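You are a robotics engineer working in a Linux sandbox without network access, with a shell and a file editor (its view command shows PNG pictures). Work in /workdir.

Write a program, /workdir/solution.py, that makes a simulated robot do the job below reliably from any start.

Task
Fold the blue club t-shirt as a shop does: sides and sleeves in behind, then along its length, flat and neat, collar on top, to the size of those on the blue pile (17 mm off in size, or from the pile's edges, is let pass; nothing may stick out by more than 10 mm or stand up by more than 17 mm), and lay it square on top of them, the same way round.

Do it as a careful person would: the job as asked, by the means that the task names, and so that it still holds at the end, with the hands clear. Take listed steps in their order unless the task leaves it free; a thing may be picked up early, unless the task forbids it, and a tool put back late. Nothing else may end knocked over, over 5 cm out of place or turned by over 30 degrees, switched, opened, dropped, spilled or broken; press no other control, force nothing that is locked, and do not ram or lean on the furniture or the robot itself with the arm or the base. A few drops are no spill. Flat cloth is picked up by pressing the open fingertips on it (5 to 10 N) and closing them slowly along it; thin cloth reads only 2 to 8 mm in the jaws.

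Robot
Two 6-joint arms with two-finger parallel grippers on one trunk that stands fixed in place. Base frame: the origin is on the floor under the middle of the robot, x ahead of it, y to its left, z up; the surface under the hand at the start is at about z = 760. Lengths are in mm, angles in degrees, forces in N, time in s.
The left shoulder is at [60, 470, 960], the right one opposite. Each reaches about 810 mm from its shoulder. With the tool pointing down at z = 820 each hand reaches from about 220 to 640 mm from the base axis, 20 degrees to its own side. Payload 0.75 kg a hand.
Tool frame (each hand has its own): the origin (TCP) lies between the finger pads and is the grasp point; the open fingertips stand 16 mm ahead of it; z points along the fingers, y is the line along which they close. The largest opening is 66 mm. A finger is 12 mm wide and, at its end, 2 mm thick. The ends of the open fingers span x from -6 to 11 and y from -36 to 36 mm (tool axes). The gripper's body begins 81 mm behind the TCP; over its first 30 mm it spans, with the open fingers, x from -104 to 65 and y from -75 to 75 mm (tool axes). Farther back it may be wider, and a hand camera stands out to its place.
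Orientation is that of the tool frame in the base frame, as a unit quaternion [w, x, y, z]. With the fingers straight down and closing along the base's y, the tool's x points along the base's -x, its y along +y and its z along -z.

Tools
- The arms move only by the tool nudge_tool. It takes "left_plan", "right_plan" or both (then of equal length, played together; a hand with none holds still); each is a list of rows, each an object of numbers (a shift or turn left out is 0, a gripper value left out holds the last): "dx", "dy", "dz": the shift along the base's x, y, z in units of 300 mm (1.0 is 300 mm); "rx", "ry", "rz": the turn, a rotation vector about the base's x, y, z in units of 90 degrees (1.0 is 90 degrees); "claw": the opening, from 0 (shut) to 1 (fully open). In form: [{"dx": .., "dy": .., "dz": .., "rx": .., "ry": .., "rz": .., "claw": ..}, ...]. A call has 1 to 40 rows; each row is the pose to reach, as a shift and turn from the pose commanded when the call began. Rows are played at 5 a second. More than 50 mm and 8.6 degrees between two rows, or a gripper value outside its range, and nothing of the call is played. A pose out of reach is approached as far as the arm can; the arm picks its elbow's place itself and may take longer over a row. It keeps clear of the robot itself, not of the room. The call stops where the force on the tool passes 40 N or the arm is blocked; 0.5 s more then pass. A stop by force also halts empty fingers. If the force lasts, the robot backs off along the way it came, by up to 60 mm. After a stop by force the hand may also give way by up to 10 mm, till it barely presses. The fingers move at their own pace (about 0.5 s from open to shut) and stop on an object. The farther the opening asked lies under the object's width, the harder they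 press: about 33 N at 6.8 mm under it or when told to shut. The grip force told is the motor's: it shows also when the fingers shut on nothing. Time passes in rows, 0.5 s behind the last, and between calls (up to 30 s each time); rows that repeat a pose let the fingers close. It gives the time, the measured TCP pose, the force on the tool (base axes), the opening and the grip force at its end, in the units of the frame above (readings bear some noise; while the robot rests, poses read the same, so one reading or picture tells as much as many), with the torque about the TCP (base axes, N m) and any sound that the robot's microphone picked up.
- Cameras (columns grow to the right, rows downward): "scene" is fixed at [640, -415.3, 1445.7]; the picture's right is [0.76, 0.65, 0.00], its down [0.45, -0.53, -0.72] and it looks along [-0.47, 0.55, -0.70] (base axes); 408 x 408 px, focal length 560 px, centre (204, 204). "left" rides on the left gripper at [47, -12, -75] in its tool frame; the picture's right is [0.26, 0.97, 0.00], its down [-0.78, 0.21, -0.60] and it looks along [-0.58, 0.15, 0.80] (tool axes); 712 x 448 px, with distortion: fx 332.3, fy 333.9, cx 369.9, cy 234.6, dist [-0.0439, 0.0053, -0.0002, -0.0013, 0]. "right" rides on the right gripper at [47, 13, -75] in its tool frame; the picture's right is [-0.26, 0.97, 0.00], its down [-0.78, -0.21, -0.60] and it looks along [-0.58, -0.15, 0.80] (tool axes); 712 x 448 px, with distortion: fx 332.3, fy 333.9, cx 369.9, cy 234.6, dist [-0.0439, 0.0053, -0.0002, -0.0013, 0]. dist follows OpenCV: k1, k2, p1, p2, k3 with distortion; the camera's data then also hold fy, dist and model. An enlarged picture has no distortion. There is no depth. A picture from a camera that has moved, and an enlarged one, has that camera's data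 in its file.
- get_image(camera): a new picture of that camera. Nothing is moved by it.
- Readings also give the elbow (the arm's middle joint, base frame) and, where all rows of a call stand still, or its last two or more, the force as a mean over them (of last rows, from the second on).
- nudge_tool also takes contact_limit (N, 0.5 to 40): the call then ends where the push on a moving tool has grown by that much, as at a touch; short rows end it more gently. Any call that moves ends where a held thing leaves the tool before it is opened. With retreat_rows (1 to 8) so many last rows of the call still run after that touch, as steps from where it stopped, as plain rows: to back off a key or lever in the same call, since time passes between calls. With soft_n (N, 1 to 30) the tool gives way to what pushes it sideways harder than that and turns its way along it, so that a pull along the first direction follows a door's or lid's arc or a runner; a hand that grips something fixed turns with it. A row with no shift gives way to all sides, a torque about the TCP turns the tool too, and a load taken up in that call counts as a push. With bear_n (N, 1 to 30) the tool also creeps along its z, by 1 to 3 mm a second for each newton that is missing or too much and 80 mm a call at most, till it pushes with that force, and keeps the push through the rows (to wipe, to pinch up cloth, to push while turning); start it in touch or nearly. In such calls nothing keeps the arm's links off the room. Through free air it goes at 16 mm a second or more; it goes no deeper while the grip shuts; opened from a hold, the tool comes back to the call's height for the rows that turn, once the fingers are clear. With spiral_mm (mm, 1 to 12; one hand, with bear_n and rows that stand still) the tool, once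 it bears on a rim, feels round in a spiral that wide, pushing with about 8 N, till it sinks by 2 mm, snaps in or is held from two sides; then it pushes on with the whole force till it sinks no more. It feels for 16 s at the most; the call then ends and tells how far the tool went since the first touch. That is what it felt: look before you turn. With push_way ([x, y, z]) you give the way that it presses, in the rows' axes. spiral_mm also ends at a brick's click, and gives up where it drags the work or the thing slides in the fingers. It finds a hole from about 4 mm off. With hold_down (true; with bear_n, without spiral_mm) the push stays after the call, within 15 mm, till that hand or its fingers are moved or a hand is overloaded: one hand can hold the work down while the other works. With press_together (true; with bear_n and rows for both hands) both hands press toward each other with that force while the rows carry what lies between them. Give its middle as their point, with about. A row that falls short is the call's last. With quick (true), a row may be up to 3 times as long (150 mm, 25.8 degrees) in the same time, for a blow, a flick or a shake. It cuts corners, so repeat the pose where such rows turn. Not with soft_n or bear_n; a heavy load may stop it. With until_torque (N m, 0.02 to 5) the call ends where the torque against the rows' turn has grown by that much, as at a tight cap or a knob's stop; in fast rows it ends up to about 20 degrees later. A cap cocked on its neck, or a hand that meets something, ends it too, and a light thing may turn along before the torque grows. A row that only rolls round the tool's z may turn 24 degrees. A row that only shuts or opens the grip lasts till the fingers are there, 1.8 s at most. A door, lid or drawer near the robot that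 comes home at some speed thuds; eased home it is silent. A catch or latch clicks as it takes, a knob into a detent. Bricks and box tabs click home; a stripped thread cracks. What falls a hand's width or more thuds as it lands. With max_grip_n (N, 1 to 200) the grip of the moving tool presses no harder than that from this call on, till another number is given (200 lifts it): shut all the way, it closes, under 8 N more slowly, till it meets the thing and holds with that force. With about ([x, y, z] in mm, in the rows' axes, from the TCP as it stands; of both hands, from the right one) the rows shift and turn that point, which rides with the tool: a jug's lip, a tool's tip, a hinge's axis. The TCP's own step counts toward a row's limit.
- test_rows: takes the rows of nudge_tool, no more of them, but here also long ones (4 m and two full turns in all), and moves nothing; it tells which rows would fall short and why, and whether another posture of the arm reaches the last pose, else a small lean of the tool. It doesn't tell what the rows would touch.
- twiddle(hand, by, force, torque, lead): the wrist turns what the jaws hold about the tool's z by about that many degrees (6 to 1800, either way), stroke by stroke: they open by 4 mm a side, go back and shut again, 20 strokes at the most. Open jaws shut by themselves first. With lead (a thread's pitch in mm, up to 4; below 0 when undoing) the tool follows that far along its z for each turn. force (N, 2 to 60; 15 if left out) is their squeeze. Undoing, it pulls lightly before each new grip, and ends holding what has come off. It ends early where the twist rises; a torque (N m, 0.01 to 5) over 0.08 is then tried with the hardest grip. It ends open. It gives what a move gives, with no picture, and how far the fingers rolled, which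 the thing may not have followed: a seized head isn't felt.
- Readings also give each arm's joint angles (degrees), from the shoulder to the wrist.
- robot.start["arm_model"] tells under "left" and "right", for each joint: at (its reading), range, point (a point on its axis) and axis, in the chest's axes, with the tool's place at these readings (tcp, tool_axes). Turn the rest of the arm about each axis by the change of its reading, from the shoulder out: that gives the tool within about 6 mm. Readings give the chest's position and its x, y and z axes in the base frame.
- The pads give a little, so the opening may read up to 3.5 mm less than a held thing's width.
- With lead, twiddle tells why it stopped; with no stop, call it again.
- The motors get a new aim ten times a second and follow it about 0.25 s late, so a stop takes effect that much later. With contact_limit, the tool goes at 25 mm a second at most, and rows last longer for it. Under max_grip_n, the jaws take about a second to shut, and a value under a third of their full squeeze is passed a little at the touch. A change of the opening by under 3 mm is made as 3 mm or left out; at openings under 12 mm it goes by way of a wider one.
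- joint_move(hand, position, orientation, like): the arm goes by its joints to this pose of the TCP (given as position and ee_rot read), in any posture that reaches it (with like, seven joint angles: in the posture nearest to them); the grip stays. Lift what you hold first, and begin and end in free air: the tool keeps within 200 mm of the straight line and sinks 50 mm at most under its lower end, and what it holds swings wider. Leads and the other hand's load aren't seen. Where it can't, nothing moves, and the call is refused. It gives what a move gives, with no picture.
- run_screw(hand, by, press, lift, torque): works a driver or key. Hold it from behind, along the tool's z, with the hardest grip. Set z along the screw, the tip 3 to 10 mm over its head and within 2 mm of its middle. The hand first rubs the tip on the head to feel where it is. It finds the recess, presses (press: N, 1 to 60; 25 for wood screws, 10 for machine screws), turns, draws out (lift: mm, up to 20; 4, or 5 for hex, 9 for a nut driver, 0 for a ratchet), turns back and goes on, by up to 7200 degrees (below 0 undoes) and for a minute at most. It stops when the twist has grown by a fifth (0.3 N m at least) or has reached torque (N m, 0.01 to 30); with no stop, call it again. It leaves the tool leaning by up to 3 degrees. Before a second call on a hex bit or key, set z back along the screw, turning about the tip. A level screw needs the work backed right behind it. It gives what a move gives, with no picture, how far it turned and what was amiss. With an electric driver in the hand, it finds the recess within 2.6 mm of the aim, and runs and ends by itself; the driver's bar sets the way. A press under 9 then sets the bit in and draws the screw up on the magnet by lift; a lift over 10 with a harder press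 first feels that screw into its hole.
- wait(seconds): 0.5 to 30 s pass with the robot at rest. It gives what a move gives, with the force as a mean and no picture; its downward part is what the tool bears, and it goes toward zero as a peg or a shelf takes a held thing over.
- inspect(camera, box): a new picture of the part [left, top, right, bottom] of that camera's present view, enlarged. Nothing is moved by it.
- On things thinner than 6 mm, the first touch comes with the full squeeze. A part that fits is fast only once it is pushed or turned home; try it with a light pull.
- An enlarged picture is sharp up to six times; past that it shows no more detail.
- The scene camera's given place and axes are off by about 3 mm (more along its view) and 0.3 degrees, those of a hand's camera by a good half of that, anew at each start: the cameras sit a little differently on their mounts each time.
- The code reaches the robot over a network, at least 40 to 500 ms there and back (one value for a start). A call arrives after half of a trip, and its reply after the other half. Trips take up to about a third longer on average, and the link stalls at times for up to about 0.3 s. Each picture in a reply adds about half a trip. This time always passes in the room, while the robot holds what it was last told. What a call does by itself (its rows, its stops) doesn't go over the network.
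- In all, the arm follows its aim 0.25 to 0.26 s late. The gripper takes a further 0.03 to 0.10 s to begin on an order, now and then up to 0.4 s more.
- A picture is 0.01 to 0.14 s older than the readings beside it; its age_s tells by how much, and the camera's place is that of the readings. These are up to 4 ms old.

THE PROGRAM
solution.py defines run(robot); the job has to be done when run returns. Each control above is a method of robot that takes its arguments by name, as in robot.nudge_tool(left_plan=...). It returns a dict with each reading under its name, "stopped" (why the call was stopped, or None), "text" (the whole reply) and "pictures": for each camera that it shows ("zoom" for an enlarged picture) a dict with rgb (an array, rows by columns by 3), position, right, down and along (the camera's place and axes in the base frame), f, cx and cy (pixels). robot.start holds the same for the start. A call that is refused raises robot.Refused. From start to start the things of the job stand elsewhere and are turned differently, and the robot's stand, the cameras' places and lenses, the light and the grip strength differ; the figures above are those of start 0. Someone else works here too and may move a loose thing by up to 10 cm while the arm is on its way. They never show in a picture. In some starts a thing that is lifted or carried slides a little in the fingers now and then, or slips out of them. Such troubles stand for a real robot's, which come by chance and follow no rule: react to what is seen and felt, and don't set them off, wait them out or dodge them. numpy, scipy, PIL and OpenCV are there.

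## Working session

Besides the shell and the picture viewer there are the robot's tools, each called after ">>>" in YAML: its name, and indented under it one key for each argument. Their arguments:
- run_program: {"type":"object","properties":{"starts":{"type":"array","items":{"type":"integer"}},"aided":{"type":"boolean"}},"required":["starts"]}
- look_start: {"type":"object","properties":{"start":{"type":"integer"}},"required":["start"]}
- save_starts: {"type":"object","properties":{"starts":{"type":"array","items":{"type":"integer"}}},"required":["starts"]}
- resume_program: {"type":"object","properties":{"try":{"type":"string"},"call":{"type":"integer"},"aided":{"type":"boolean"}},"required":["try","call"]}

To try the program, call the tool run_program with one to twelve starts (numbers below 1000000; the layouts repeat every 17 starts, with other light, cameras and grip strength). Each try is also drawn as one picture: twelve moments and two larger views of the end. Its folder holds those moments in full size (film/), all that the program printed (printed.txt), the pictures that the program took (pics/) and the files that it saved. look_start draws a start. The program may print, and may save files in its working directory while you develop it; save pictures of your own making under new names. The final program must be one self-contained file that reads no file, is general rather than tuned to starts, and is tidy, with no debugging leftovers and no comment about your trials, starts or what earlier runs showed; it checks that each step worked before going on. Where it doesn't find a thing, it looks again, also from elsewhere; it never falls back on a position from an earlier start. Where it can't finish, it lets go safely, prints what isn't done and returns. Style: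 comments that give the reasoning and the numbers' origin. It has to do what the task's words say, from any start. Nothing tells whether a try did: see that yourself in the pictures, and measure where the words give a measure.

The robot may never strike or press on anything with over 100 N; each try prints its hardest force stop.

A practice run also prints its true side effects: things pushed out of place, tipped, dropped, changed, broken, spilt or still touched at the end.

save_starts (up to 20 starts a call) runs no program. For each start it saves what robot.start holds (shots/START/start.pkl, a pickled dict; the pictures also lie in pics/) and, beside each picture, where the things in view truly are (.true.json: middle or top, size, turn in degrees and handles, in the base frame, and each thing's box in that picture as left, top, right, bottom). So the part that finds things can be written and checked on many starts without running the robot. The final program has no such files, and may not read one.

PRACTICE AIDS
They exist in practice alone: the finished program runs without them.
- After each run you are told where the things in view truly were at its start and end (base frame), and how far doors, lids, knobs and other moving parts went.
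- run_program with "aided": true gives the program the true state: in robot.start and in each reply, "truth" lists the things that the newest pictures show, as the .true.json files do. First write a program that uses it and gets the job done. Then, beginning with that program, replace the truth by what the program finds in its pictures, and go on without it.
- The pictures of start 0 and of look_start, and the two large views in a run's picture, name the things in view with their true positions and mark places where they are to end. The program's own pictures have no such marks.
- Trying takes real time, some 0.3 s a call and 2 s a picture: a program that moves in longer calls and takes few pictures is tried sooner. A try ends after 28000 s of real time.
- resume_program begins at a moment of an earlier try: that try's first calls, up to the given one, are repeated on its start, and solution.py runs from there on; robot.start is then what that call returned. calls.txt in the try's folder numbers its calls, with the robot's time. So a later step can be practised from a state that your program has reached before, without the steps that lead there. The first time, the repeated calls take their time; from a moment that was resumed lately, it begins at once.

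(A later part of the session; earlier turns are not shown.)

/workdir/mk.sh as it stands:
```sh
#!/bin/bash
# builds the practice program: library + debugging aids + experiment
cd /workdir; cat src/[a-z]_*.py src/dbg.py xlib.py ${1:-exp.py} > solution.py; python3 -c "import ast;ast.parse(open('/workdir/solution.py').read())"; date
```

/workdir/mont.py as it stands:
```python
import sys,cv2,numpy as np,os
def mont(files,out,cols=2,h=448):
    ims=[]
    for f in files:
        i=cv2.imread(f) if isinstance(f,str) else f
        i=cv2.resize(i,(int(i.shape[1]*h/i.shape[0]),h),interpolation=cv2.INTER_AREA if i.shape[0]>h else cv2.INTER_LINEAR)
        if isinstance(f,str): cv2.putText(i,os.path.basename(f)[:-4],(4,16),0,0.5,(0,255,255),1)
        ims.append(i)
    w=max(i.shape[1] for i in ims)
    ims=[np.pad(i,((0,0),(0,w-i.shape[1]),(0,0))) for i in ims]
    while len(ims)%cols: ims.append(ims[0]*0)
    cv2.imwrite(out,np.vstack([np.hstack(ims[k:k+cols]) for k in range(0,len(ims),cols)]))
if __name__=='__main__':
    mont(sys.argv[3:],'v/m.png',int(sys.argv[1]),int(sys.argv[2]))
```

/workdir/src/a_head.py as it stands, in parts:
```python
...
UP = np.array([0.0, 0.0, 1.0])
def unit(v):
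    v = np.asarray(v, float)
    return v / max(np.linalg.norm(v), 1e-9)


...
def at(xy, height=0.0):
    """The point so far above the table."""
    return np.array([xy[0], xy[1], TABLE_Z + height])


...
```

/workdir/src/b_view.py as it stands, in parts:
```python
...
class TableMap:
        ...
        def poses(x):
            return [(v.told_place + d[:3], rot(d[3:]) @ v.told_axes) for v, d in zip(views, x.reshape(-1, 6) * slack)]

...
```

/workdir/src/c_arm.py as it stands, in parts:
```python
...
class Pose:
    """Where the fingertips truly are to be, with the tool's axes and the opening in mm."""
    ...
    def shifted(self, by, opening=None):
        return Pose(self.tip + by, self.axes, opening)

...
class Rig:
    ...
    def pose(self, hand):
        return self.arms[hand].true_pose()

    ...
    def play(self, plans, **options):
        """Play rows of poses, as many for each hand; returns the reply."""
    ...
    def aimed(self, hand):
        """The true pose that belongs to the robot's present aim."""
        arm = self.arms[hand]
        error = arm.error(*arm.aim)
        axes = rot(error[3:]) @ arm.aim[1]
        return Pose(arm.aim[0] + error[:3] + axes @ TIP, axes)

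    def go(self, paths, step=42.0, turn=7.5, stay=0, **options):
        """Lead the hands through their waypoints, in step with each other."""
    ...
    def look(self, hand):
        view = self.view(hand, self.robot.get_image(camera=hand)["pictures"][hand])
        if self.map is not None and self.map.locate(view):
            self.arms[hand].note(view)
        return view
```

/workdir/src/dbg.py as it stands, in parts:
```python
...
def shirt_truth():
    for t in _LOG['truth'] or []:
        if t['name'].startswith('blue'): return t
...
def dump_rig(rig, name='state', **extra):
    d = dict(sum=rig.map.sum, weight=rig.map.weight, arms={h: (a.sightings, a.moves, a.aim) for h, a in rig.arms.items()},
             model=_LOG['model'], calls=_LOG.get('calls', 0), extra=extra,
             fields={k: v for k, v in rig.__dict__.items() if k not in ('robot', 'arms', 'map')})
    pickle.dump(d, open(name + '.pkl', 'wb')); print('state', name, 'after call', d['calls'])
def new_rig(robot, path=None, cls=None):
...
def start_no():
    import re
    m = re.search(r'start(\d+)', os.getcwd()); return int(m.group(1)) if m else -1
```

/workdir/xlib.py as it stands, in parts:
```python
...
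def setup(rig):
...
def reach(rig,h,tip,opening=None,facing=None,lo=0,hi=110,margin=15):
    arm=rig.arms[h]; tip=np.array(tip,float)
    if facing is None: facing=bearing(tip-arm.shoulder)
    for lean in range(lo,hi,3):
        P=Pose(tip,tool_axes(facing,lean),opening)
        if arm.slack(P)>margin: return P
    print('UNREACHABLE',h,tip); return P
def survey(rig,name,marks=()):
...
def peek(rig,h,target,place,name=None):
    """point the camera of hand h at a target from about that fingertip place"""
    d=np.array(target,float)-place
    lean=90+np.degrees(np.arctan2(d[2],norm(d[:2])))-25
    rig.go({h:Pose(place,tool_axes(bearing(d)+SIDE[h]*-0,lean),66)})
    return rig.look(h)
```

View /workdir/v/m.png

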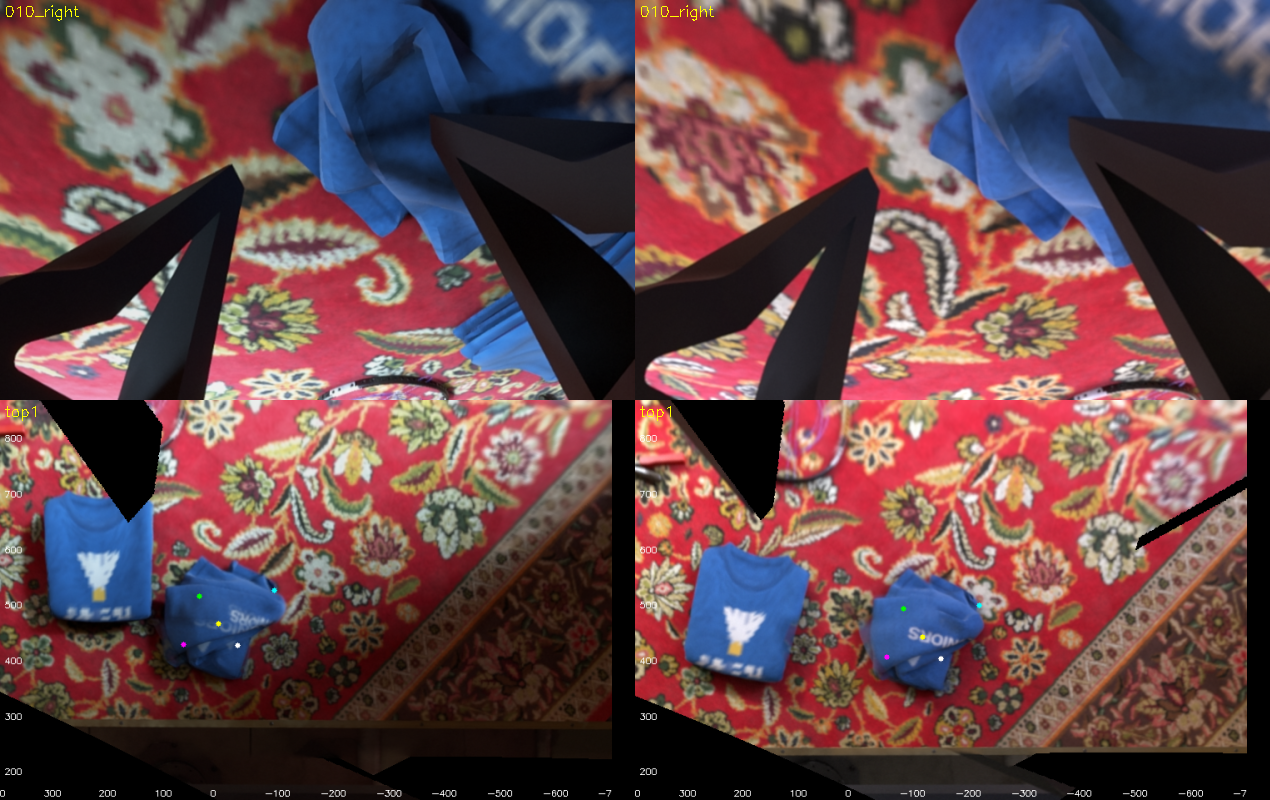

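```bash
cd /workdir; cat >> xlib.py <<'EOF'
def pinch2(rig,poses,opening=66,bear=6,rows=6,hover=60,low=6,depth=0):
    rig.go({h:P.shifted(UP*hover,66) for h,P in poses.items()})
    for h in poses: rig.look(h)
    rig.go({h:P.shifted(UP*20,opening) for h,P in poses.items()})
    off={h:(P.tip+UP*low-rig.pose(h).tip) for h,P in poses.items()}
    base={h:Pose(rig.aimed(h).tip+off[h],P.axes,opening) for h,P in poses.items()}
    rig.go(base,step=14)
    print('low',{h:rig.pose(h).tip-P.tip for h,P in poses.items()})
    if bear:
        rig.play({h:[B]*3 for h,B in base.items()},bear_n=bear)
        print('pressed',{h:rig.pose(h).tip-P.tip for h,P in poses.items()})
        for h in poses: rig.robot.get_image(camera=h)
        rig.play({h:[rig.aimed(h).shifted(0,o) for o in np.linspace(opening,0,rows+1)[1:]] for h,B in base.items()},bear_n=bear)
    else:
        for h in poses: rig.robot.get_image(camera=h)
        rig.play({h:[rig.aimed(h).shifted(0,o) for o in np.linspace(opening,0,rows+1)[1:]] for h,B in base.items()})
    for h in poses: rig.robot.get_image(camera=h)
    print('shut',{h:(rig.pose(h).tip-P.tip,rig.arms[h].opening) for h,P in poses.items()})
EOF
cat > exp.py <<'EOF'
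def run(robot):
    rig=new_rig(robot); setup(rig)
    t=shirt_truth(); c=np.array(t['centre']); p=np.array(t['own_corners'][3])
    inset,kw={0:(15,dict(opening=66,bear=6)),7:(15,dict(opening=40,bear=5,rows=3)),6:(15,dict(opening=60,bear=0,low=1,rows=2)),
              8:(28,dict(opening=66,bear=5,rows=1)),9:(28,dict(opening=66,bear=0,low=4,rows=1)),12:(22,dict(opening=66,bear=2,rows=3))}[start_no()]
    p=p+unit((c-p)*[1,1,0])*inset
    rig.go({'left':reach(rig,'left',[350,300,1100])})
    pinch2(rig,{'right':reach(rig,'right',at(p))},**kw)
    rig.go({'right':[reach(rig,'right',at(p,150)),reach(rig,'right',[420,-130,1150]),reach(rig,'right',[420,-100,1400])]})
    if rig.arms['right'].opening<0.3: return
    peek(rig,'left',[420,-100,1080],np.array([400,330,1100.]))
    print(shirt_truth()); rig.robot.get_image(camera='scene')
    dump_rig(rig,'s1')
    rig.go({'right':[reach(rig,'right',[420,-130,1250]),reach(rig,'right',[430,-300,1050]),reach(rig,'right',[440,-560,790])]})
    rig.go({'right':[rig.aimed('right').shifted(0,66),rig.aimed('right').shifted(UP*100,66)]})
    survey(rig,'top1')
    dump_rig(rig,'s2')
EOF
./mk.sh
```

```text
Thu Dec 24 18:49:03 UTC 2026
```

>>> run_program:
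  starts: [0,7,6,8,9,12]
  aided: true

```text
start 0: the program ran to its end; ended at 48 s after 27 calls; force stops 0; side effects: none; picture: runs/006_start0/film.png
truly, at the start (base frame, mm): blue club t-shirt middle [469.0, 9.0, 782.0], its own corners (two of the hem, then the upper outer ends) [[516.0, 38.0, 763.0], [466.0, 3.0, 762.0], [429.0, 66.0, 761.0], [527.0, -99.0, 762.0]], the middle of its top edge [428.0, -32.0, 762.0], 22% lying open; folded club t-shirt middle [572.0, 216.0, 791.0], turned -89.0 degrees; folded club t-shirt middle [582.0, 219.0, 770.0], turned -92.0 degrees
truly, at the end (base frame, mm): blue club t-shirt middle [416.0, -451.0, 778.0], its own corners (two of the hem, then the upper outer ends) [[465.0, -429.0, 770.0], [446.0, -335.0, 762.0], [376.0, -264.0, 774.0], [433.0, -597.0, 776.0]], the middle of its top edge [401.0, -382.0, 761.0], 31% lying open; folded club t-shirt middle [572.0, 216.0, 791.0], turned -89.0 degrees; folded club t-shirt middle [582.0, 219.0, 770.0], turned -92.0 degrees
   #1 t=1.4 real=1 n=4  l:[335.0, 225.7, 1124.0] w=66.0 F=[4.6, -5.2, 1.6] r:[333.9, -230.6, 1119.7] w=66.0 F=[-2.1, -1.3, -6.1] 
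   #4 t=3.4 real=1 n=3  l:[417.7, 161.4, 1125.9] w=66.0 F=[-6.7, 8.0, -5.8] r:[416.2, -164.0, 1124.7] w=66.0 F=[-8.8, -8.0, -6.8] 
   #7 t=16.0 real=4 n=4  l:[357.8, 299.7, 1119.7] w=66.0 F=[6.8, -5.2, 4.3] 
   #8 t=18.3 real=1 n=8  r:[514.9, -79.2, 836.1] w=66.0 F=[-15.5, -12.2, -0.5] 
   #10 t=20.2 real=1 n=1  r:[520.8, -82.6, 800.7] w=66.0 F=[2.7, 1.3, 2.7] 
   #11 t=21.3 real=4 n=2  r:[518.8, -81.5, 784.3] w=65.8 F=[-12.6, -13.6, 7.0] 
low {'right': array([-1.1, -3.9,  6.2])}
   #12 t=22.6 real=11 n=3 {'bear_n': 6} r:[519.9, -79.6, 783.8] w=65.8 F=[-9.4, -9.7, 7.8] 
pressed {'right': array([ 0.1, -1.8,  5.8])}
   #14 t=25.7 real=16 n=6 {'bear_n': 6} r:[515.6, -71.4, 782.8] w=4.2 F=[-3.3, -0.8, 8.1] 
shut {'right': (array([-4. ,  6.5,  4.7]), 4.2)}
   #16 t=30.5 real=22 n=19  r:[420.3, -100.1, 1389.1] w=4.0 F=[0.8, -0.3, -6.6] 
   #17 t=33.6 real=13 n=12  l:[394.7, 342.8, 1105.0] w=66.0 F=[-3.3, -1.5, 0.0] 
{'name': 'blue club t-shirt', 'centre': [444.0, -81.0, 1253.0], 'corners': [[392.0, -16.0, 1123.0], [382.0, -129.0, 1064.0], [490.0, -137.0, 1321.0], [499.0, 6.0, 1193.0]], 'top_z': 1408.0, 'own_corners': [[498.0, -57.0, 1269.0], [488.0, 8.0, 1190.0], [396.0, -40.0, 1043.0], [437.0, -98.0, 1382.0]], 'lies_open': 0.11, 'neck': [485.0, -86.0, 1138.0]}
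state s1 after call 19
   #20 t=39.3 real=23 n=21  r:[433.0, -564.3, 829.9] w=3.6 F=[1.8, -0.4, 3.0] 
   #21 t=41.2 real=6 n=4  r:[428.4, -564.1, 915.5] w=66.0 F=[-1.1, -0.1, -4.4] 
   #22 t=44.1 real=1 n=11  l:[307.6, 118.6, 1136.5] w=66.0 F=[-7.0, 10.3, -6.8] r:[321.3, -335.2, 1158.0] w=66.0 F=[-5.7, -4.2, -6.7] 
   #25 t=47.3 real=1 n=4  l:[402.6, 128.3, 1116.1] w=66.0 F=[-9.3, 9.8, -8.2] r:[430.3, -250.2, 1127.1] w=66.0 F=[-10.5, -6.4, -9.7] 
top1 {'name': 'blue club t-shirt', 'centre': [416.0, -451.0, 778.0], 'corners': [[295.0, -312.0, 768.0], [434.0, -609.0, 783.0], [528.0, -484.0, 770.0], [389.0, -261.0, 766.0]], 'top_z': 813.0, 'own_corners': [[465.0, -429.0, 770.0], [446.0, -335.0, 762.0], [376.0, -264.0, 774.0], [433.0, -597.0, 776.0]], 'lies_open': 0.31, 'neck': [401.0, -382.0, 761.0]}
state s2 after call 27

start 7: the program ran to its end; ended at 57 s after 27 calls; force stops 0; side effects: none; picture: runs/006_start7/film.png
truly, at the start (base frame, mm): blue club t-shirt middle [445.0, -115.0, 782.0], its own corners (two of the hem, then the upper outer ends) [[493.0, -87.0, 763.0], [442.0, -121.0, 762.0], [407.0, -57.0, 761.0], [501.0, -225.0, 762.0]], the middle of its top edge [403.0, -154.0, 762.0], 22% lying open; folded club t-shirt middle [476.0, 192.0, 791.0], turned -103.0 degrees; folded club t-shirt middle [485.0, 191.0, 770.0], turned -106.0 degrees
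truly, at the end (base frame, mm): blue club t-shirt middle [405.0, -425.0, 780.0], its own corners (two of the hem, then the upper outer ends) [[447.0, -409.0, 776.0], [429.0, -341.0, 782.0], [371.0, -252.0, 761.0], [485.0, -442.0, 761.0]], the middle of its top edge [386.0, -355.0, 764.0], 28% lying open; folded club t-shirt middle [476.0, 192.0, 791.0], turned -103.0 degrees; folded club t-shirt middle [485.0, 191.0, 770.0], turned -106.0 degrees
   #1 t=1.7 real=1 n=5  l:[335.8, 225.5, 1123.2] w=66.0 F=[0.0, 0.1, -3.1] r:[332.9, -229.9, 1122.6] w=66.0 F=[-2.7, -2.8, -5.3] 
   #4 t=4.2 real=1 n=3  l:[420.4, 161.5, 1126.4] w=66.0 F=[-4.4, 3.8, -4.0] r:[418.5, -161.8, 1123.6] w=66.0 F=[-8.4, -7.5, -6.5] 
   #7 t=17.6 real=6 n=4  l:[350.5, 297.7, 1117.5] w=66.0 F=[7.8, -6.5, 3.8] 
   #8 t=20.1 real=1 n=8  r:[487.7, -215.5, 837.8] w=66.0 F=[-10.2, -4.8, 1.5] 
   #10 t=22.5 real=4 n=1  r:[492.3, -213.7, 804.2] w=40.0 F=[1.5, 0.4, 2.5] 
   #11 t=23.7 real=7 n=2  r:[493.1, -213.3, 788.0] w=40.0 F=[-2.0, -0.5, 5.3] 
low {'right': array([-1.7,  0.7,  7.4])}
   #12 t=25.1 real=9 n=3 {'bear_n': 5} r:[493.2, -212.9, 786.9] w=40.0 F=[-2.8, -2.0, 7.9] 
pressed {'right': array([-1.7,  1.1,  6.4])}
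   #14 t=32.4 real=44 n=3 {'bear_n': 5} r:[493.9, -211.2, 783.4] w=3.1 F=[-0.1, 0.3, 8.5] 
shut {'right': (array([-0.9,  3. ,  2.9]), 3.1)}
   #16 t=37.5 real=22 n=19  r:[420.3, -109.8, 1385.3] w=1.6 F=[-0.4, -1.9, -7.4] 
   #17 t=40.5 real=10 n=11  l:[393.6, 339.6, 1113.3] w=66.0 F=[-4.0, -1.2, -0.5] 
{'name': 'blue club t-shirt', 'centre': [432.0, -96.0, 1207.0], 'corners': [[365.0, -97.0, 1104.0], [375.0, -167.0, 1118.0], [542.0, -84.0, 1165.0], [480.0, -20.0, 1219.0]], 'top_z': 1387.0, 'own_corners': [[468.0, -53.0, 1214.0], [456.0, -78.0, 1122.0], [388.0, -44.0, 1039.0], [537.0, -86.0, 1150.0]], 'lies_open': 0.13, 'neck': [408.0, -139.0, 1093.0]}
state s1 after call 19
   #20 t=46.8 real=19 n=21  r:[427.2, -569.0, 826.6] w=1.6 F=[2.5, -0.1, 2.4] 
   #21 t=48.8 real=8 n=4  r:[423.9, -568.5, 914.7] w=66.0 F=[0.0, -0.3, -4.1] 
   #22 t=52.0 real=1 n=11  l:[302.6, 118.8, 1138.8] w=66.0 F=[-8.2, 11.6, -9.8] r:[310.3, -332.9, 1146.4] w=66.0 F=[-5.9, -3.6, -5.2] 
   #25 t=55.5 real=1 n=4  l:[398.8, 131.3, 1121.0] w=66.0 F=[1.3, -2.6, 4.7] r:[422.3, -253.9, 1116.8] w=66.0 F=[-10.3, -7.4, -7.4] 
top1 {'name': 'blue club t-shirt', 'centre': [405.0, -425.0, 780.0], 'corners': [[333.0, -296.0, 771.0], [420.0, -577.0, 782.0], [506.0, -464.0, 771.0], [375.0, -241.0, 768.0]], 'top_z': 813.0, 'own_corners': [[447.0, -409.0, 776.0], [429.0, -341.0, 782.0], [371.0, -252.0, 761.0], [485.0, -442.0, 761.0]], 'lies_open': 0.28, 'neck': [386.0, -355.0, 764.0]}
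state s2 after call 27

start 6: the program ran to its end; ended at 48 s after 26 calls; force stops 0; side effects: none; picture: runs/006_start6/film.png
truly, at the start (base frame, mm): blue club t-shirt middle [382.0, -31.0, 782.0], its own corners (two of the hem, then the upper outer ends) [[434.0, -14.0, 763.0], [377.0, -36.0, 762.0], [358.0, 35.0, 761.0], [410.0, -150.0, 762.0]], the middle of its top edge [332.0, -59.0, 762.0], 22% lying open; folded club t-shirt middle [427.0, 360.0, 791.0], turned -92.0 degrees; folded club t-shirt middle [437.0, 360.0, 770.0], turned -95.0 degrees
truly, at the end (base frame, mm): blue club t-shirt middle [419.0, -451.0, 776.0], its own corners (two of the hem, then the upper outer ends) [[487.0, -438.0, 763.0], [473.0, -327.0, 762.0], [394.0, -267.0, 778.0], [440.0, -601.0, 777.0]], the middle of its top edge [410.0, -369.0, 761.0], 35% lying open; folded club t-shirt middle [427.0, 360.0, 791.0], turned -92.0 degrees; folded club t-shirt middle [437.0, 360.0, 770.0], turned -95.0 degrees
   #1 t=1.6 real=1 n=4  l:[332.5, 225.9, 1122.2] w=66.0 F=[-0.7, -0.3, -5.7] r:[333.0, -228.7, 1125.0] w=66.0 F=[4.6, 4.1, 1.4] 
   #4 t=4.0 real=1 n=3  l:[418.2, 160.6, 1124.2] w=66.0 F=[-9.6, 7.7, -8.4] r:[416.0, -161.8, 1125.5] w=66.0 F=[-8.2, -6.1, -5.1] 
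   #7 t=16.3 real=5 n=4  l:[358.1, 298.0, 1115.2] w=66.0 F=[7.7, -4.4, 5.5] 
   #8 t=18.4 real=1 n=7  r:[406.8, -134.8, 841.7] w=66.0 F=[-1.5, -0.8, 2.1] 
   #10 t=20.3 real=2 n=1  r:[404.4, -132.3, 804.0] w=59.8 F=[1.5, 0.6, 2.9] 
   #11 t=21.4 real=5 n=2  r:[405.7, -130.9, 786.7] w=59.8 F=[-2.7, -2.7, 10.5] 
low {'right': array([-1.7,  1. ,  5.9])}
   #13 t=24.3 real=17 n=2  r:[403.5, -128.8, 786.7] w=4.8 F=[-3.1, 0.2, 11.5] 
shut {'right': (array([-4.1,  3. ,  5.9]), 4.8)}
   #15 t=29.1 real=24 n=18  r:[412.9, -104.7, 1397.9] w=4.4 F=[0.2, -1.5, -6.3] 
   #16 t=32.0 real=10 n=11  l:[400.8, 344.7, 1113.8] w=66.0 F=[0.2, -1.9, 1.9] 
{'name': 'blue club t-shirt', 'centre': [439.0, -68.0, 1265.0], 'corners': [[381.0, -122.0, 1086.0], [504.0, -123.0, 1341.0], [512.0, 11.0, 1226.0], [394.0, 12.0, 1200.0]], 'top_z': 1415.0, 'own_corners': [[506.0, -67.0, 1286.0], [508.0, 13.0, 1204.0], [394.0, -29.0, 1052.0], [430.0, -89.0, 1384.0]], 'lies_open': 0.11, 'neck': [471.0, -69.0, 1152.0]}
state s1 after call 18
   #19 t=38.4 real=22 n=21  r:[436.7, -563.6, 826.4] w=3.7 F=[-0.1, 0.9, 2.3] 
   #20 t=40.3 real=7 n=4  r:[432.9, -563.1, 914.6] w=66.0 F=[0.5, 0.2, -3.4] 
   #21 t=43.4 real=2 n=11  l:[305.1, 121.8, 1135.7] w=66.0 F=[-9.1, 12.5, -9.3] r:[309.8, -329.8, 1146.2] w=66.0 F=[-5.4, -3.8, -6.2] 
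   #24 t=46.6 real=1 n=4  l:[402.1, 134.9, 1117.1] w=66.0 F=[-5.0, 3.9, -2.2] r:[420.1, -251.2, 1117.6] w=66.0 F=[-9.9, -6.6, -7.8] 
top1 {'name': 'blue club t-shirt', 'centre': [419.0, -451.0, 776.0], 'corners': [[305.0, -301.0, 769.0], [448.0, -611.0, 785.0], [529.0, -507.0, 774.0], [406.0, -263.0, 770.0]], 'top_z': 818.0, 'own_corners': [[487.0, -438.0, 763.0], [473.0, -327.0, 762.0], [394.0, -267.0, 778.0], [440.0, -601.0, 777.0]], 'lies_open': 0.35, 'neck': [410.0, -369.0, 761.0]}
state s2 after call 26

start 8: the program ran to its end; ended at 57 s after 27 calls; force stops 0; side effects: none; picture: runs/006_start8/film.png
truly, at the start (base frame, mm): blue club t-shirt middle [418.0, -125.0, 782.0], its own corners (two of the hem, then the upper outer ends) [[468.0, -101.0, 763.0], [414.0, -131.0, 762.0], [385.0, -63.0, 761.0], [464.0, -239.0, 762.0]], the middle of its top edge [373.0, -161.0, 762.0], 22% lying open; folded club t-shirt middle [517.0, 263.0, 791.0], turned -73.0 degrees; folded club t-shirt middle [527.0, 274.0, 770.0], turned -76.0 degrees
truly, at the end (base frame, mm): blue club t-shirt middle [409.0, -447.0, 778.0], its own corners (two of the hem, then the upper outer ends) [[476.0, -440.0, 765.0], [453.0, -344.0, 772.0], [372.0, -300.0, 761.0], [403.0, -497.0, 761.0]], the middle of its top edge [343.0, -365.0, 761.0], 27% lying open; folded club t-shirt middle [517.0, 263.0, 791.0], turned -73.0 degrees; folded club t-shirt middle [527.0, 274.0, 770.0], turned -76.0 degrees
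   #1 t=1.9 real=1 n=5  l:[333.8, 228.0, 1126.5] w=66.0 F=[7.6, -6.6, 5.6] r:[333.9, -231.7, 1123.8] w=66.0 F=[-6.0, -5.0, -5.8] 
   #4 t=4.5 real=1 n=3  l:[413.4, 166.4, 1125.8] w=66.0 F=[-9.2, 7.6, -6.8] r:[420.1, -163.8, 1122.9] w=66.0 F=[-7.5, -6.9, -5.5] 
   #7 t=17.9 real=5 n=4  l:[348.8, 294.9, 1120.5] w=66.0 F=[7.3, -5.1, 5.2] 
   #8 t=20.4 real=1 n=8  r:[448.8, -214.0, 839.9] w=66.0 F=[0.3, 2.6, 2.4] 
   #10 t=22.7 real=2 n=1  r:[449.2, -213.5, 802.0] w=66.0 F=[0.9, 1.5, 2.1] 
   #11 t=24.0 real=6 n=2  r:[452.1, -215.8, 786.6] w=66.0 F=[-8.1, -4.0, 8.9] 
low {'right': array([-1.2,  0.2,  8.7])}
   #12 t=25.5 real=12 n=3 {'bear_n': 5} r:[452.3, -215.8, 786.6] w=66.0 F=[-6.4, -2.9, 7.2] 
pressed {'right': array([-0.9,  0.2,  8.8])}
   #14 t=30.4 real=29 n=1 {'bear_n': 5} r:[454.4, -214.3, 785.8] w=7.0 F=[1.3, 2.1, 8.4] 
shut {'right': (array([1.3, 1.9, 8. ]), 7.0)}
   #16 t=35.7 real=27 n=19  r:[426.2, -110.9, 1383.0] w=6.8 F=[2.1, 1.0, -2.3] 
   #17 t=38.9 real=13 n=11  l:[394.1, 339.4, 1114.0] w=66.0 F=[-2.4, -0.5, 1.8] 
{'name': 'blue club t-shirt', 'centre': [441.0, -86.0, 1254.0], 'corners': [[377.0, -27.0, 1200.0], [446.0, -157.0, 1238.0], [516.0, -115.0, 1352.0], [491.0, 9.0, 1211.0]], 'top_z': 1414.0, 'own_corners': [[498.0, -81.0, 1284.0], [491.0, 9.0, 1211.0], [413.0, -54.0, 1047.0], [450.0, -145.0, 1226.0]], 'lies_open': 0.11, 'neck': [450.0, -87.0, 1133.0]}
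state s1 after call 19
   #20 t=45.5 real=21 n=21  r:[420.3, -565.2, 822.8] w=6.6 F=[-2.2, 1.5, 1.8] 
   #21 t=47.6 real=8 n=4  r:[418.5, -564.3, 912.5] w=66.0 F=[1.0, 1.0, -4.4] 
   #22 t=50.9 real=2 n=12  l:[302.6, 117.4, 1138.5] w=66.0 F=[-8.3, 9.9, -7.9] r:[312.3, -335.0, 1144.1] w=66.0 F=[-5.2, -3.7, -5.5] 
   #25 t=54.8 real=1 n=4  l:[395.7, 127.1, 1120.6] w=66.0 F=[-1.5, 0.4, 1.1] r:[423.6, -258.6, 1112.9] w=66.0 F=[-9.8, -6.9, -6.5] 
top1 {'name': 'blue club t-shirt', 'centre': [409.0, -447.0, 778.0], 'corners': [[331.0, -278.0, 764.0], [394.0, -580.0, 779.0], [505.0, -537.0, 774.0], [372.0, -266.0, 777.0]], 'top_z': 813.0, 'own_corners': [[476.0, -440.0, 765.0], [453.0, -344.0, 772.0], [372.0, -300.0, 761.0], [403.0, -497.0, 761.0]], 'lies_open': 0.27, 'neck': [343.0, -365.0, 761.0]}
state s2 after call 27

start 9: the program ran to its end; ended at 46 s after 26 calls; force stops 0; side effects: none; picture: runs/006_start9/film.png
truly, at the start (base frame, mm): blue club t-shirt middle [441.0, -71.0, 782.0], its own corners (two of the hem, then the upper outer ends) [[494.0, -59.0, 763.0], [435.0, -76.0, 762.0], [422.0, -4.0, 761.0], [459.0, -193.0, 762.0]], the middle of its top edge [388.0, -96.0, 762.0], 22% lying open; folded club t-shirt middle [474.0, 309.0, 791.0], turned -114.0 degrees; folded club t-shirt middle [483.0, 314.0, 770.0], turned -116.0 degrees
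truly, at the end (base frame, mm): blue club t-shirt middle [420.0, -453.0, 778.0], its own corners (two of the hem, then the upper outer ends) [[488.0, -469.0, 771.0], [468.0, -339.0, 767.0], [412.0, -281.0, 770.0], [412.0, -479.0, 761.0]], the middle of its top edge [377.0, -379.0, 762.0], 30% lying open; folded club t-shirt middle [474.0, 309.0, 791.0], turned -114.0 degrees; folded club t-shirt middle [483.0, 314.0, 770.0], turned -116.0 degrees
   #1 t=1.8 real=1 n=5  l:[335.4, 225.9, 1123.0] w=65.9 F=[0.6, -0.3, -3.3] r:[332.2, -226.1, 1118.7] w=65.9 F=[-1.5, 0.5, -5.0] 
   #4 t=3.6 real=1 n=3  l:[418.7, 164.3, 1123.5] w=65.9 F=[-8.0, 7.9, -5.9] r:[418.6, -163.1, 1123.5] w=65.9 F=[-8.5, -7.5, -5.9] 
   #7 t=15.8 real=4 n=4  l:[352.0, 291.9, 1119.7] w=65.9 F=[6.2, -5.0, 3.8] 
   #8 t=18.1 real=1 n=8  r:[449.1, -161.1, 835.6] w=65.9 F=[-4.6, -2.9, 1.6] 
   #10 t=19.7 real=2 n=1  r:[453.6, -160.5, 797.0] w=65.9 F=[2.0, 2.5, 2.7] 
   #11 t=20.8 real=5 n=2  r:[456.2, -159.4, 785.3] w=65.9 F=[-2.4, -1.9, 13.5] 
low {'right': array([ 0.1,  2.4, 12.7])}
   #13 t=23.4 real=16 n=1  r:[451.8, -152.2, 784.2] w=7.8 F=[-7.5, -2.0, 12.0] 
shut {'right': (array([-4. ,  9.6, 11.5]), 7.8)}
   #15 t=27.9 real=21 n=18  r:[427.9, -109.0, 1377.2] w=6.7 F=[0.0, -1.0, -6.3] 
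   #16 t=30.8 real=10 n=11  l:[400.8, 342.2, 1120.4] w=65.9 F=[-1.6, -0.4, 0.5] 
{'name': 'blue club t-shirt', 'centre': [453.0, -85.0, 1250.0], 'corners': [[389.0, -32.0, 1195.0], [445.0, -151.0, 1229.0], [511.0, -125.0, 1335.0], [514.0, 3.0, 1205.0]], 'top_z': 1406.0, 'own_corners': [[506.0, -80.0, 1283.0], [514.0, 3.0, 1205.0], [436.0, -64.0, 1044.0], [452.0, -140.0, 1218.0]], 'lies_open': 0.1, 'neck': [477.0, -103.0, 1130.0]}
state s1 after call 18
   #19 t=36.9 real=24 n=21  r:[430.3, -563.8, 822.9] w=6.7 F=[0.9, 1.4, 2.5] 
   #20 t=39.2 real=7 n=4  r:[425.6, -563.2, 913.5] w=65.9 F=[0.0, -0.7, -4.4] 
   #21 t=42.1 real=1 n=11  l:[304.1, 116.6, 1138.4] w=65.9 F=[-6.7, 9.8, -7.0] r:[316.3, -328.7, 1141.7] w=65.9 F=[-5.3, -3.3, -6.1] 
   #24 t=45.3 real=1 n=4  l:[399.1, 128.1, 1119.3] w=65.9 F=[-9.5, 8.4, -6.6] r:[426.1, -251.4, 1108.3] w=65.9 F=[-10.6, -6.5, -7.3] 
top1 {'name': 'blue club t-shirt', 'centre': [420.0, -453.0, 778.0], 'corners': [[324.0, -300.0, 794.0], [428.0, -599.0, 789.0], [517.0, -553.0, 774.0], [423.0, -281.0, 768.0]], 'top_z': 817.0, 'own_corners': [[488.0, -469.0, 771.0], [468.0, -339.0, 767.0], [412.0, -281.0, 770.0], [412.0, -479.0, 761.0]], 'lies_open': 0.3, 'neck': [377.0, -379.0, 762.0]}
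state s2 after call 26

start 12: the program ran to its end; ended at 56 s after 27 calls; force stops 0; side effects: none; picture: runs/006_start12/film.png
truly, at the start (base frame, mm): blue club t-shirt middle [456.0, -50.0, 782.0], its own corners (two of the hem, then the upper outer ends) [[507.0, -28.0, 763.0], [451.0, -55.0, 762.0], [425.0, 13.0, 761.0], [495.0, -166.0, 762.0]], the middle of its top edge [409.0, -83.0, 762.0], 22% lying open; folded club t-shirt middle [488.0, 257.0, 791.0], turned -72.0 degrees; folded club t-shirt middle [497.0, 267.0, 770.0], turned -74.0 degrees
truly, at the end (base frame, mm): blue club t-shirt middle [410.0, -454.0, 777.0], its own corners (two of the hem, then the upper outer ends) [[485.0, -452.0, 764.0], [447.0, -347.0, 763.0], [395.0, -285.0, 763.0], [427.0, -601.0, 771.0]], the middle of its top edge [359.0, -362.0, 762.0], 33% lying open; folded club t-shirt middle [488.0, 257.0, 791.0], turned -72.0 degrees; folded club t-shirt middle [497.0, 267.0, 770.0], turned -74.0 degrees
   #1 t=1.5 real=1 n=4  l:[334.2, 227.0, 1121.2] w=66.0 F=[-1.2, -0.3, -4.8] r:[332.8, -227.5, 1119.4] w=66.0 F=[-0.2, 0.2, -4.7] 
   #4 t=4.4 real=1 n=3  l:[420.4, 162.4, 1127.0] w=66.0 F=[-7.1, 6.6, -5.8] r:[417.2, -163.7, 1124.4] w=66.0 F=[-9.0, -7.8, -7.3] 
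   #7 t=17.7 real=4 n=4  l:[357.1, 297.6, 1118.9] w=66.0 F=[7.6, -4.7, 4.6] 
   #8 t=20.2 real=1 n=8  r:[484.2, -154.3, 835.5] w=66.0 F=[-10.9, -7.1, 0.7] 
   #10 t=22.7 real=2 n=2  r:[488.9, -151.0, 797.9] w=66.0 F=[2.2, 1.3, 3.1] 
   #11 t=24.0 real=6 n=2  r:[489.0, -151.0, 785.5] w=66.0 F=[-9.0, -6.0, 9.7] 
low {'right': array([-2.4, -0.4, 10.2])}
   #12 t=25.6 real=8 n=3 {'bear_n': 2} r:[488.9, -151.2, 786.3] w=66.0 F=[-10.5, -7.5, 5.6] 
pressed {'right': array([-2.8, -0.6, 10.9])}
   #14 t=29.4 real=18 n=3 {'bear_n': 2} r:[487.7, -146.8, 786.3] w=7.2 F=[1.7, 2.3, 5.8] 
shut {'right': (array([-4. ,  3.9, 10.9]), 7.2)}
   #16 t=34.5 real=26 n=18  r:[429.8, -113.4, 1388.7] w=6.0 F=[-0.8, -1.2, -7.0] 
   #17 t=37.8 real=15 n=12  l:[395.0, 342.4, 1110.2] w=66.0 F=[-1.8, -1.0, 0.4] 
{'name': 'blue club t-shirt', 'centre': [451.0, -84.0, 1264.0], 'corners': [[386.0, -36.0, 1196.0], [391.0, -135.0, 1079.0], [533.0, -89.0, 1354.0], [489.0, 12.0, 1207.0]], 'top_z': 1416.0, 'own_corners': [[500.0, -56.0, 1284.0], [479.0, 14.0, 1203.0], [428.0, -49.0, 1053.0], [444.0, -101.0, 1387.0]], 'lies_open': 0.11, 'neck': [495.0, -81.0, 1147.0]}
state s1 after call 19
   #20 t=44.6 real=22 n=21  r:[426.2, -570.3, 825.2] w=5.5 F=[-0.7, 1.4, 2.8] 
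   #21 t=46.8 real=9 n=4  r:[425.0, -569.6, 914.1] w=65.5 F=[-0.1, -0.8, -4.7] 
   #22 t=49.9 real=1 n=11  l:[304.3, 119.3, 1134.7] w=66.0 F=[-6.7, 10.8, -8.8] r:[315.4, -336.6, 1139.4] w=65.5 F=[-6.2, -3.2, -7.7] 
   #25 t=54.0 real=1 n=4  l:[399.4, 131.0, 1117.7] w=66.0 F=[-1.1, 0.9, 1.3] r:[427.6, -260.6, 1109.2] w=65.5 F=[-10.4, -6.6, -7.4] 
top1 {'name': 'blue club t-shirt', 'centre': [410.0, -454.0, 777.0], 'corners': [[282.0, -299.0, 768.0], [432.0, -612.0, 781.0], [512.0, -522.0, 782.0], [398.0, -284.0, 770.0]], 'top_z': 814.0, 'own_corners': [[485.0, -452.0, 764.0], [447.0, -347.0, 763.0], [395.0, -285.0, 763.0], [427.0, -601.0, 771.0]], 'lies_open': 0.33, 'neck': [359.0, -362.0, 762.0]}
state s2 after call 27
```

```bash
cd /workdir; ls -l --time-style=full-iso runs/006_start*/s2.pkl | awk '{print $7,$9}'; cat >> src/dbg.py <<'EOF'
import builtins
_F = open('log.txt', 'a', buffering=1) if os.path.basename(os.getcwd()) != 'workdir' else None
def print(*a, **k): builtins.print(*a, **k, file=_F)
EOF
python3 mont.py 3 330 $(for s in 0 7 6; do ls runs/006_start$s/pics/*_left.png | tail -3 | head -1; done) $(for s in 0 7 6; do ls runs/006_start$s/pics/*_scene.png | tail -1; done) runs/006_start{0,7,6,8,9,12}/top1.png
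```

```text
18:52:04.635751468 runs/006_start0/s2.pkl
18:52:21.597288630 runs/006_start12/s2.pkl
18:52:00.607309720 runs/006_start6/s2.pkl
18:52:39.334383519 runs/006_start7/s2.pkl
18:52:36.348021102 runs/006_start8/s2.pkl
18:51:50.605378672 runs/006_start9/s2.pkl
```

View /workdir/v/m.png

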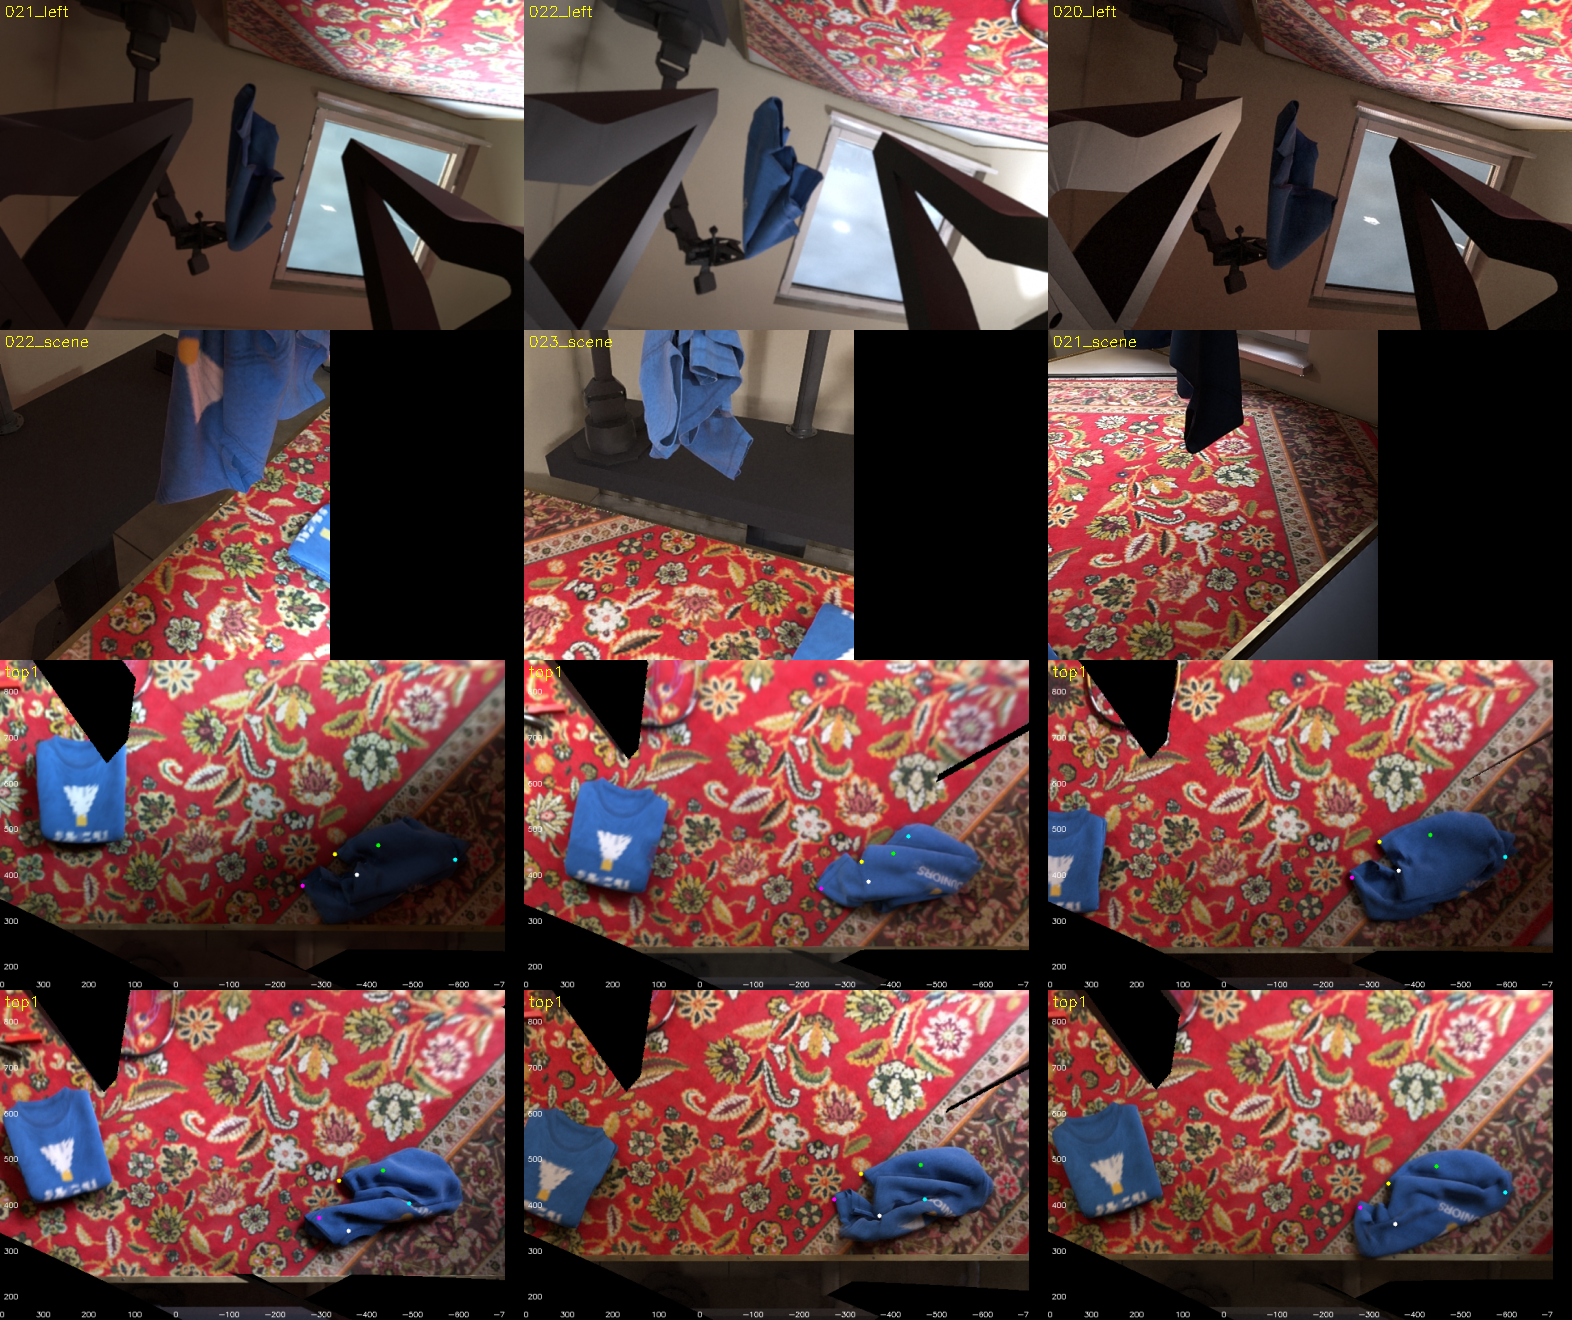

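```bash
cd /workdir; cat >> xlib.py <<'EOF'
def tr(rig,cam='left'):
    t=shirt_truth(); return np.array(t['own_corners']+[t['neck']]),t
def hang_lay(rig,h,name,x=430):
    p=rig.pose(h).tip
    rig.go({h:[reach(rig,h,p+UP*150),reach(rig,h,[x,-150,1150]),reach(rig,h,[x,-80,1430])]})
    if rig.arms[h].opening<0.3: print('EMPTY'); rig.go({h:rig.aimed(h).shifted(0,66)}); return False
    peek(rig,'left',[x,-80,1130],np.array([400,350,1100.]))
    K,t=tr(rig); print('hanging',rig.pose(h).tip,K,t['corners'])
    L=rig.pose(h).tip[2]-min(K[:,2].min(),np.array(t['corners'])[:,2].min())
    print('length',L)
    rig.go({h:[reach(rig,h,[x,-20,760+L-10]),reach(rig,h,[x,-20-L*0.55,760+L*0.45]),reach(rig,h,[x,-20-L,790])]})
    rig.go({h:[rig.aimed(h).shifted(0,66),rig.aimed(h).shifted(UP*100,66)]})
    survey(rig,name); dump_rig(rig,name); return True
EOF
cat > exp.py <<'EOF'
def run(robot):
    rig=new_rig(robot); setup(rig)
    t=shirt_truth(); c=np.array(t['centre']); p=np.array(t['own_corners'][3])
    p=p+unit((c-p)*[1,1,0])*20
    rig.go({'left':reach(rig,'left',[350,300,1100])})
    pinch2(rig,{'right':reach(rig,'right',at(p))},opening=60,bear=0,low=5,rows=1)
    hang_lay(rig,'right','top1')
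    for k in (2,3):
        K,t=tr(rig); i=np.argmax(K[:4,1]); c=np.array(t['centre']); p=K[i]+unit((c-K[i])*[1,1,0])*12
        print('pick',i,p)
        rig.go({'left':reach(rig,'left',[350,300,1100])})
        pinch2(rig,{'right':reach(rig,'right',at(p))},opening=60,bear=4,rows=1)
        hang_lay(rig,'right',f'top{k}')
EOF
./mk.sh
```

```text
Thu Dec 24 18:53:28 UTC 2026
```

>>> run_program:
  starts: [0,6,7,12]
  aided: true

```text
start 0: the program ran to its end; ended at 116 s after 65 calls; force stops 0; side effects: none; picture: runs/007_start0/film.png
truly, at the start (base frame, mm): blue club t-shirt middle [469.0, 9.0, 782.0], its own corners (two of the hem, then the upper outer ends) [[516.0, 38.0, 763.0], [466.0, 3.0, 762.0], [429.0, 66.0, 761.0], [527.0, -99.0, 762.0]], the middle of its top edge [428.0, -32.0, 762.0], 22% lying open; folded club t-shirt middle [572.0, 216.0, 791.0], turned -89.0 degrees; folded club t-shirt middle [582.0, 219.0, 770.0], turned -92.0 degrees
truly, at the end (base frame, mm): blue club t-shirt middle [398.0, -272.0, 775.0], its own corners (two of the hem, then the upper outer ends) [[496.0, -245.0, 762.0], [420.0, -57.0, 762.0], [403.0, -95.0, 776.0], [414.0, -549.0, 774.0]], the middle of its top edge [401.0, -307.0, 762.0], 41% lying open; folded club t-shirt middle [572.0, 216.0, 791.0], turned -89.0 degrees; folded club t-shirt middle [582.0, 219.0, 770.0], turned -92.0 degrees

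start 6: the program ran to its end; ended at 126 s after 65 calls; force stops 0; side effects: none; picture: runs/007_start6/film.png
truly, at the start (base frame, mm): blue club t-shirt middle [382.0, -31.0, 782.0], its own corners (two of the hem, then the upper outer ends) [[434.0, -14.0, 763.0], [377.0, -36.0, 762.0], [358.0, 35.0, 761.0], [410.0, -150.0, 762.0]], the middle of its top edge [332.0, -59.0, 762.0], 22% lying open; folded club t-shirt middle [427.0, 360.0, 791.0], turned -92.0 degrees; folded club t-shirt middle [437.0, 360.0, 770.0], turned -95.0 degrees
truly, at the end (base frame, mm): blue club t-shirt middle [414.0, -252.0, 771.0], its own corners (two of the hem, then the upper outer ends) [[418.0, -537.0, 768.0], [438.0, -298.0, 761.0], [399.0, -39.0, 771.0], [430.0, -183.0, 769.0]], the middle of its top edge [390.0, -108.0, 762.0], 42% lying open; folded club t-shirt middle [427.0, 360.0, 791.0], turned -92.0 degrees; folded club t-shirt middle [437.0, 360.0, 770.0], turned -95.0 degrees

start 7: the program ran to its end; ended at 129 s after 65 calls; force stops 0; side effects: none; picture: runs/007_start7/film.png
truly, at the start (base frame, mm): blue club t-shirt middle [445.0, -115.0, 782.0], its own corners (two of the hem, then the upper outer ends) [[493.0, -87.0, 763.0], [442.0, -121.0, 762.0], [407.0, -57.0, 761.0], [501.0, -225.0, 762.0]], the middle of its top edge [403.0, -154.0, 762.0], 22% lying open; folded club t-shirt middle [476.0, 192.0, 791.0], turned -103.0 degrees; folded club t-shirt middle [485.0, 191.0, 770.0], turned -106.0 degrees
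truly, at the end (base frame, mm): blue club t-shirt middle [424.0, -256.0, 771.0], its own corners (two of the hem, then the upper outer ends) [[406.0, -530.0, 780.0], [301.0, -301.0, 776.0], [458.0, -122.0, 761.0], [486.0, -192.0, 770.0]], the middle of its top edge [357.0, -96.0, 770.0], 46% lying open; folded club t-shirt middle [476.0, 192.0, 791.0], turned -103.0 degrees; folded club t-shirt middle [485.0, 191.0, 770.0], turned -106.0 degrees

start 12: the program ran to its end; ended at 139 s after 65 calls; force stops 0; side effects: none; picture: runs/007_start12/film.png
truly, at the start (base frame, mm): blue club t-shirt middle [456.0, -50.0, 782.0], its own corners (two of the hem, then the upper outer ends) [[507.0, -28.0, 763.0], [451.0, -55.0, 762.0], [425.0, 13.0, 761.0], [495.0, -166.0, 762.0]], the middle of its top edge [409.0, -83.0, 762.0], 22% lying open; folded club t-shirt middle [488.0, 257.0, 791.0], turned -72.0 degrees; folded club t-shirt middle [497.0, 267.0, 770.0], turned -74.0 degrees
truly, at the end (base frame, mm): blue club t-shirt middle [401.0, -319.0, 775.0], its own corners (two of the hem, then the upper outer ends) [[444.0, -467.0, 765.0], [355.0, -217.0, 791.0], [461.0, -85.0, 776.0], [422.0, -497.0, 804.0]], the middle of its top edge [401.0, -294.0, 788.0], 31% lying open; folded club t-shirt middle [488.0, 257.0, 791.0], turned -72.0 degrees; folded club t-shirt middle [497.0, 267.0, 770.0], turned -74.0 degrees
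```

```bash
cd /workdir; for s in 0 6 7 12; do echo S$s; grep -E -A0 "^(length|pick|shut|EMPTY|UNRE)" runs/007_start$s/log.txt | tr '\n' ';'; echo; done; python3 mont.py 3 340 runs/007_start{0,6,7,12}/top{1,2,3}.png
```

```text
S0
shut {'right': (array([-2.7,  2.5,  6.7]), 5.0)};--;length 338.9168989231939;--;pick 2 [401.9 -61.  769. ];--;shut {'right': (array([-1.9, -2. , -4.4]), 2.9)};--;length 507.1013254131792;--;pick 3 [434.5 -87.9 783. ];--;shut {'right': (array([ 3.7,  2.8, -4.1]), 2.2)};--;length 508.04610188647416;
S6
shut {'right': (array([-1.7, -2. ,  5.3]), 7.5)};--;length 333.1630162242377;--;pick 2 [403.9 -51.  770. ];--;shut {'right': (array([ 2.5,  0.4, -0.8]), 3.4)};--;length 502.0772430627203;--;pick 0 [466.4 -67.7 762. ];--;shut {'right': (array([ 2.1, -1.5, -1.2]), 4.1)};--;length 488.12453123779324;
S7
shut {'right': (array([-0.5,  2.2,  7. ]), 2.2)};--;length 334.22837124853413;--;pick 2 [396.8 -38.  769. ];--;shut {'right': (array([-2. , -1.1, -2.7]), 3.7)};--;length 497.3796323637521;--;pick 0 [442.1 -67.6 774. ];--;shut {'right': (array([-1.1, -2.2, -2.4]), 2.8)};--;length 476.53198556777716;
S12
shut {'right': (array([-4.2,  6.4, 10. ]), 6.2)};--;length 337.990857836269;--;pick 2 [409.8 -58.  771. ];--;shut {'right': (array([-1.7,  1.2,  1.1]), 3.4)};--;length 493.92543654702854;--;pick 3 [401.3 -91.  775. ];--;shut {'right': (array([ 3.8, -5. ,  5.4]), 5.5)};--;length 455.6556307007445;
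```

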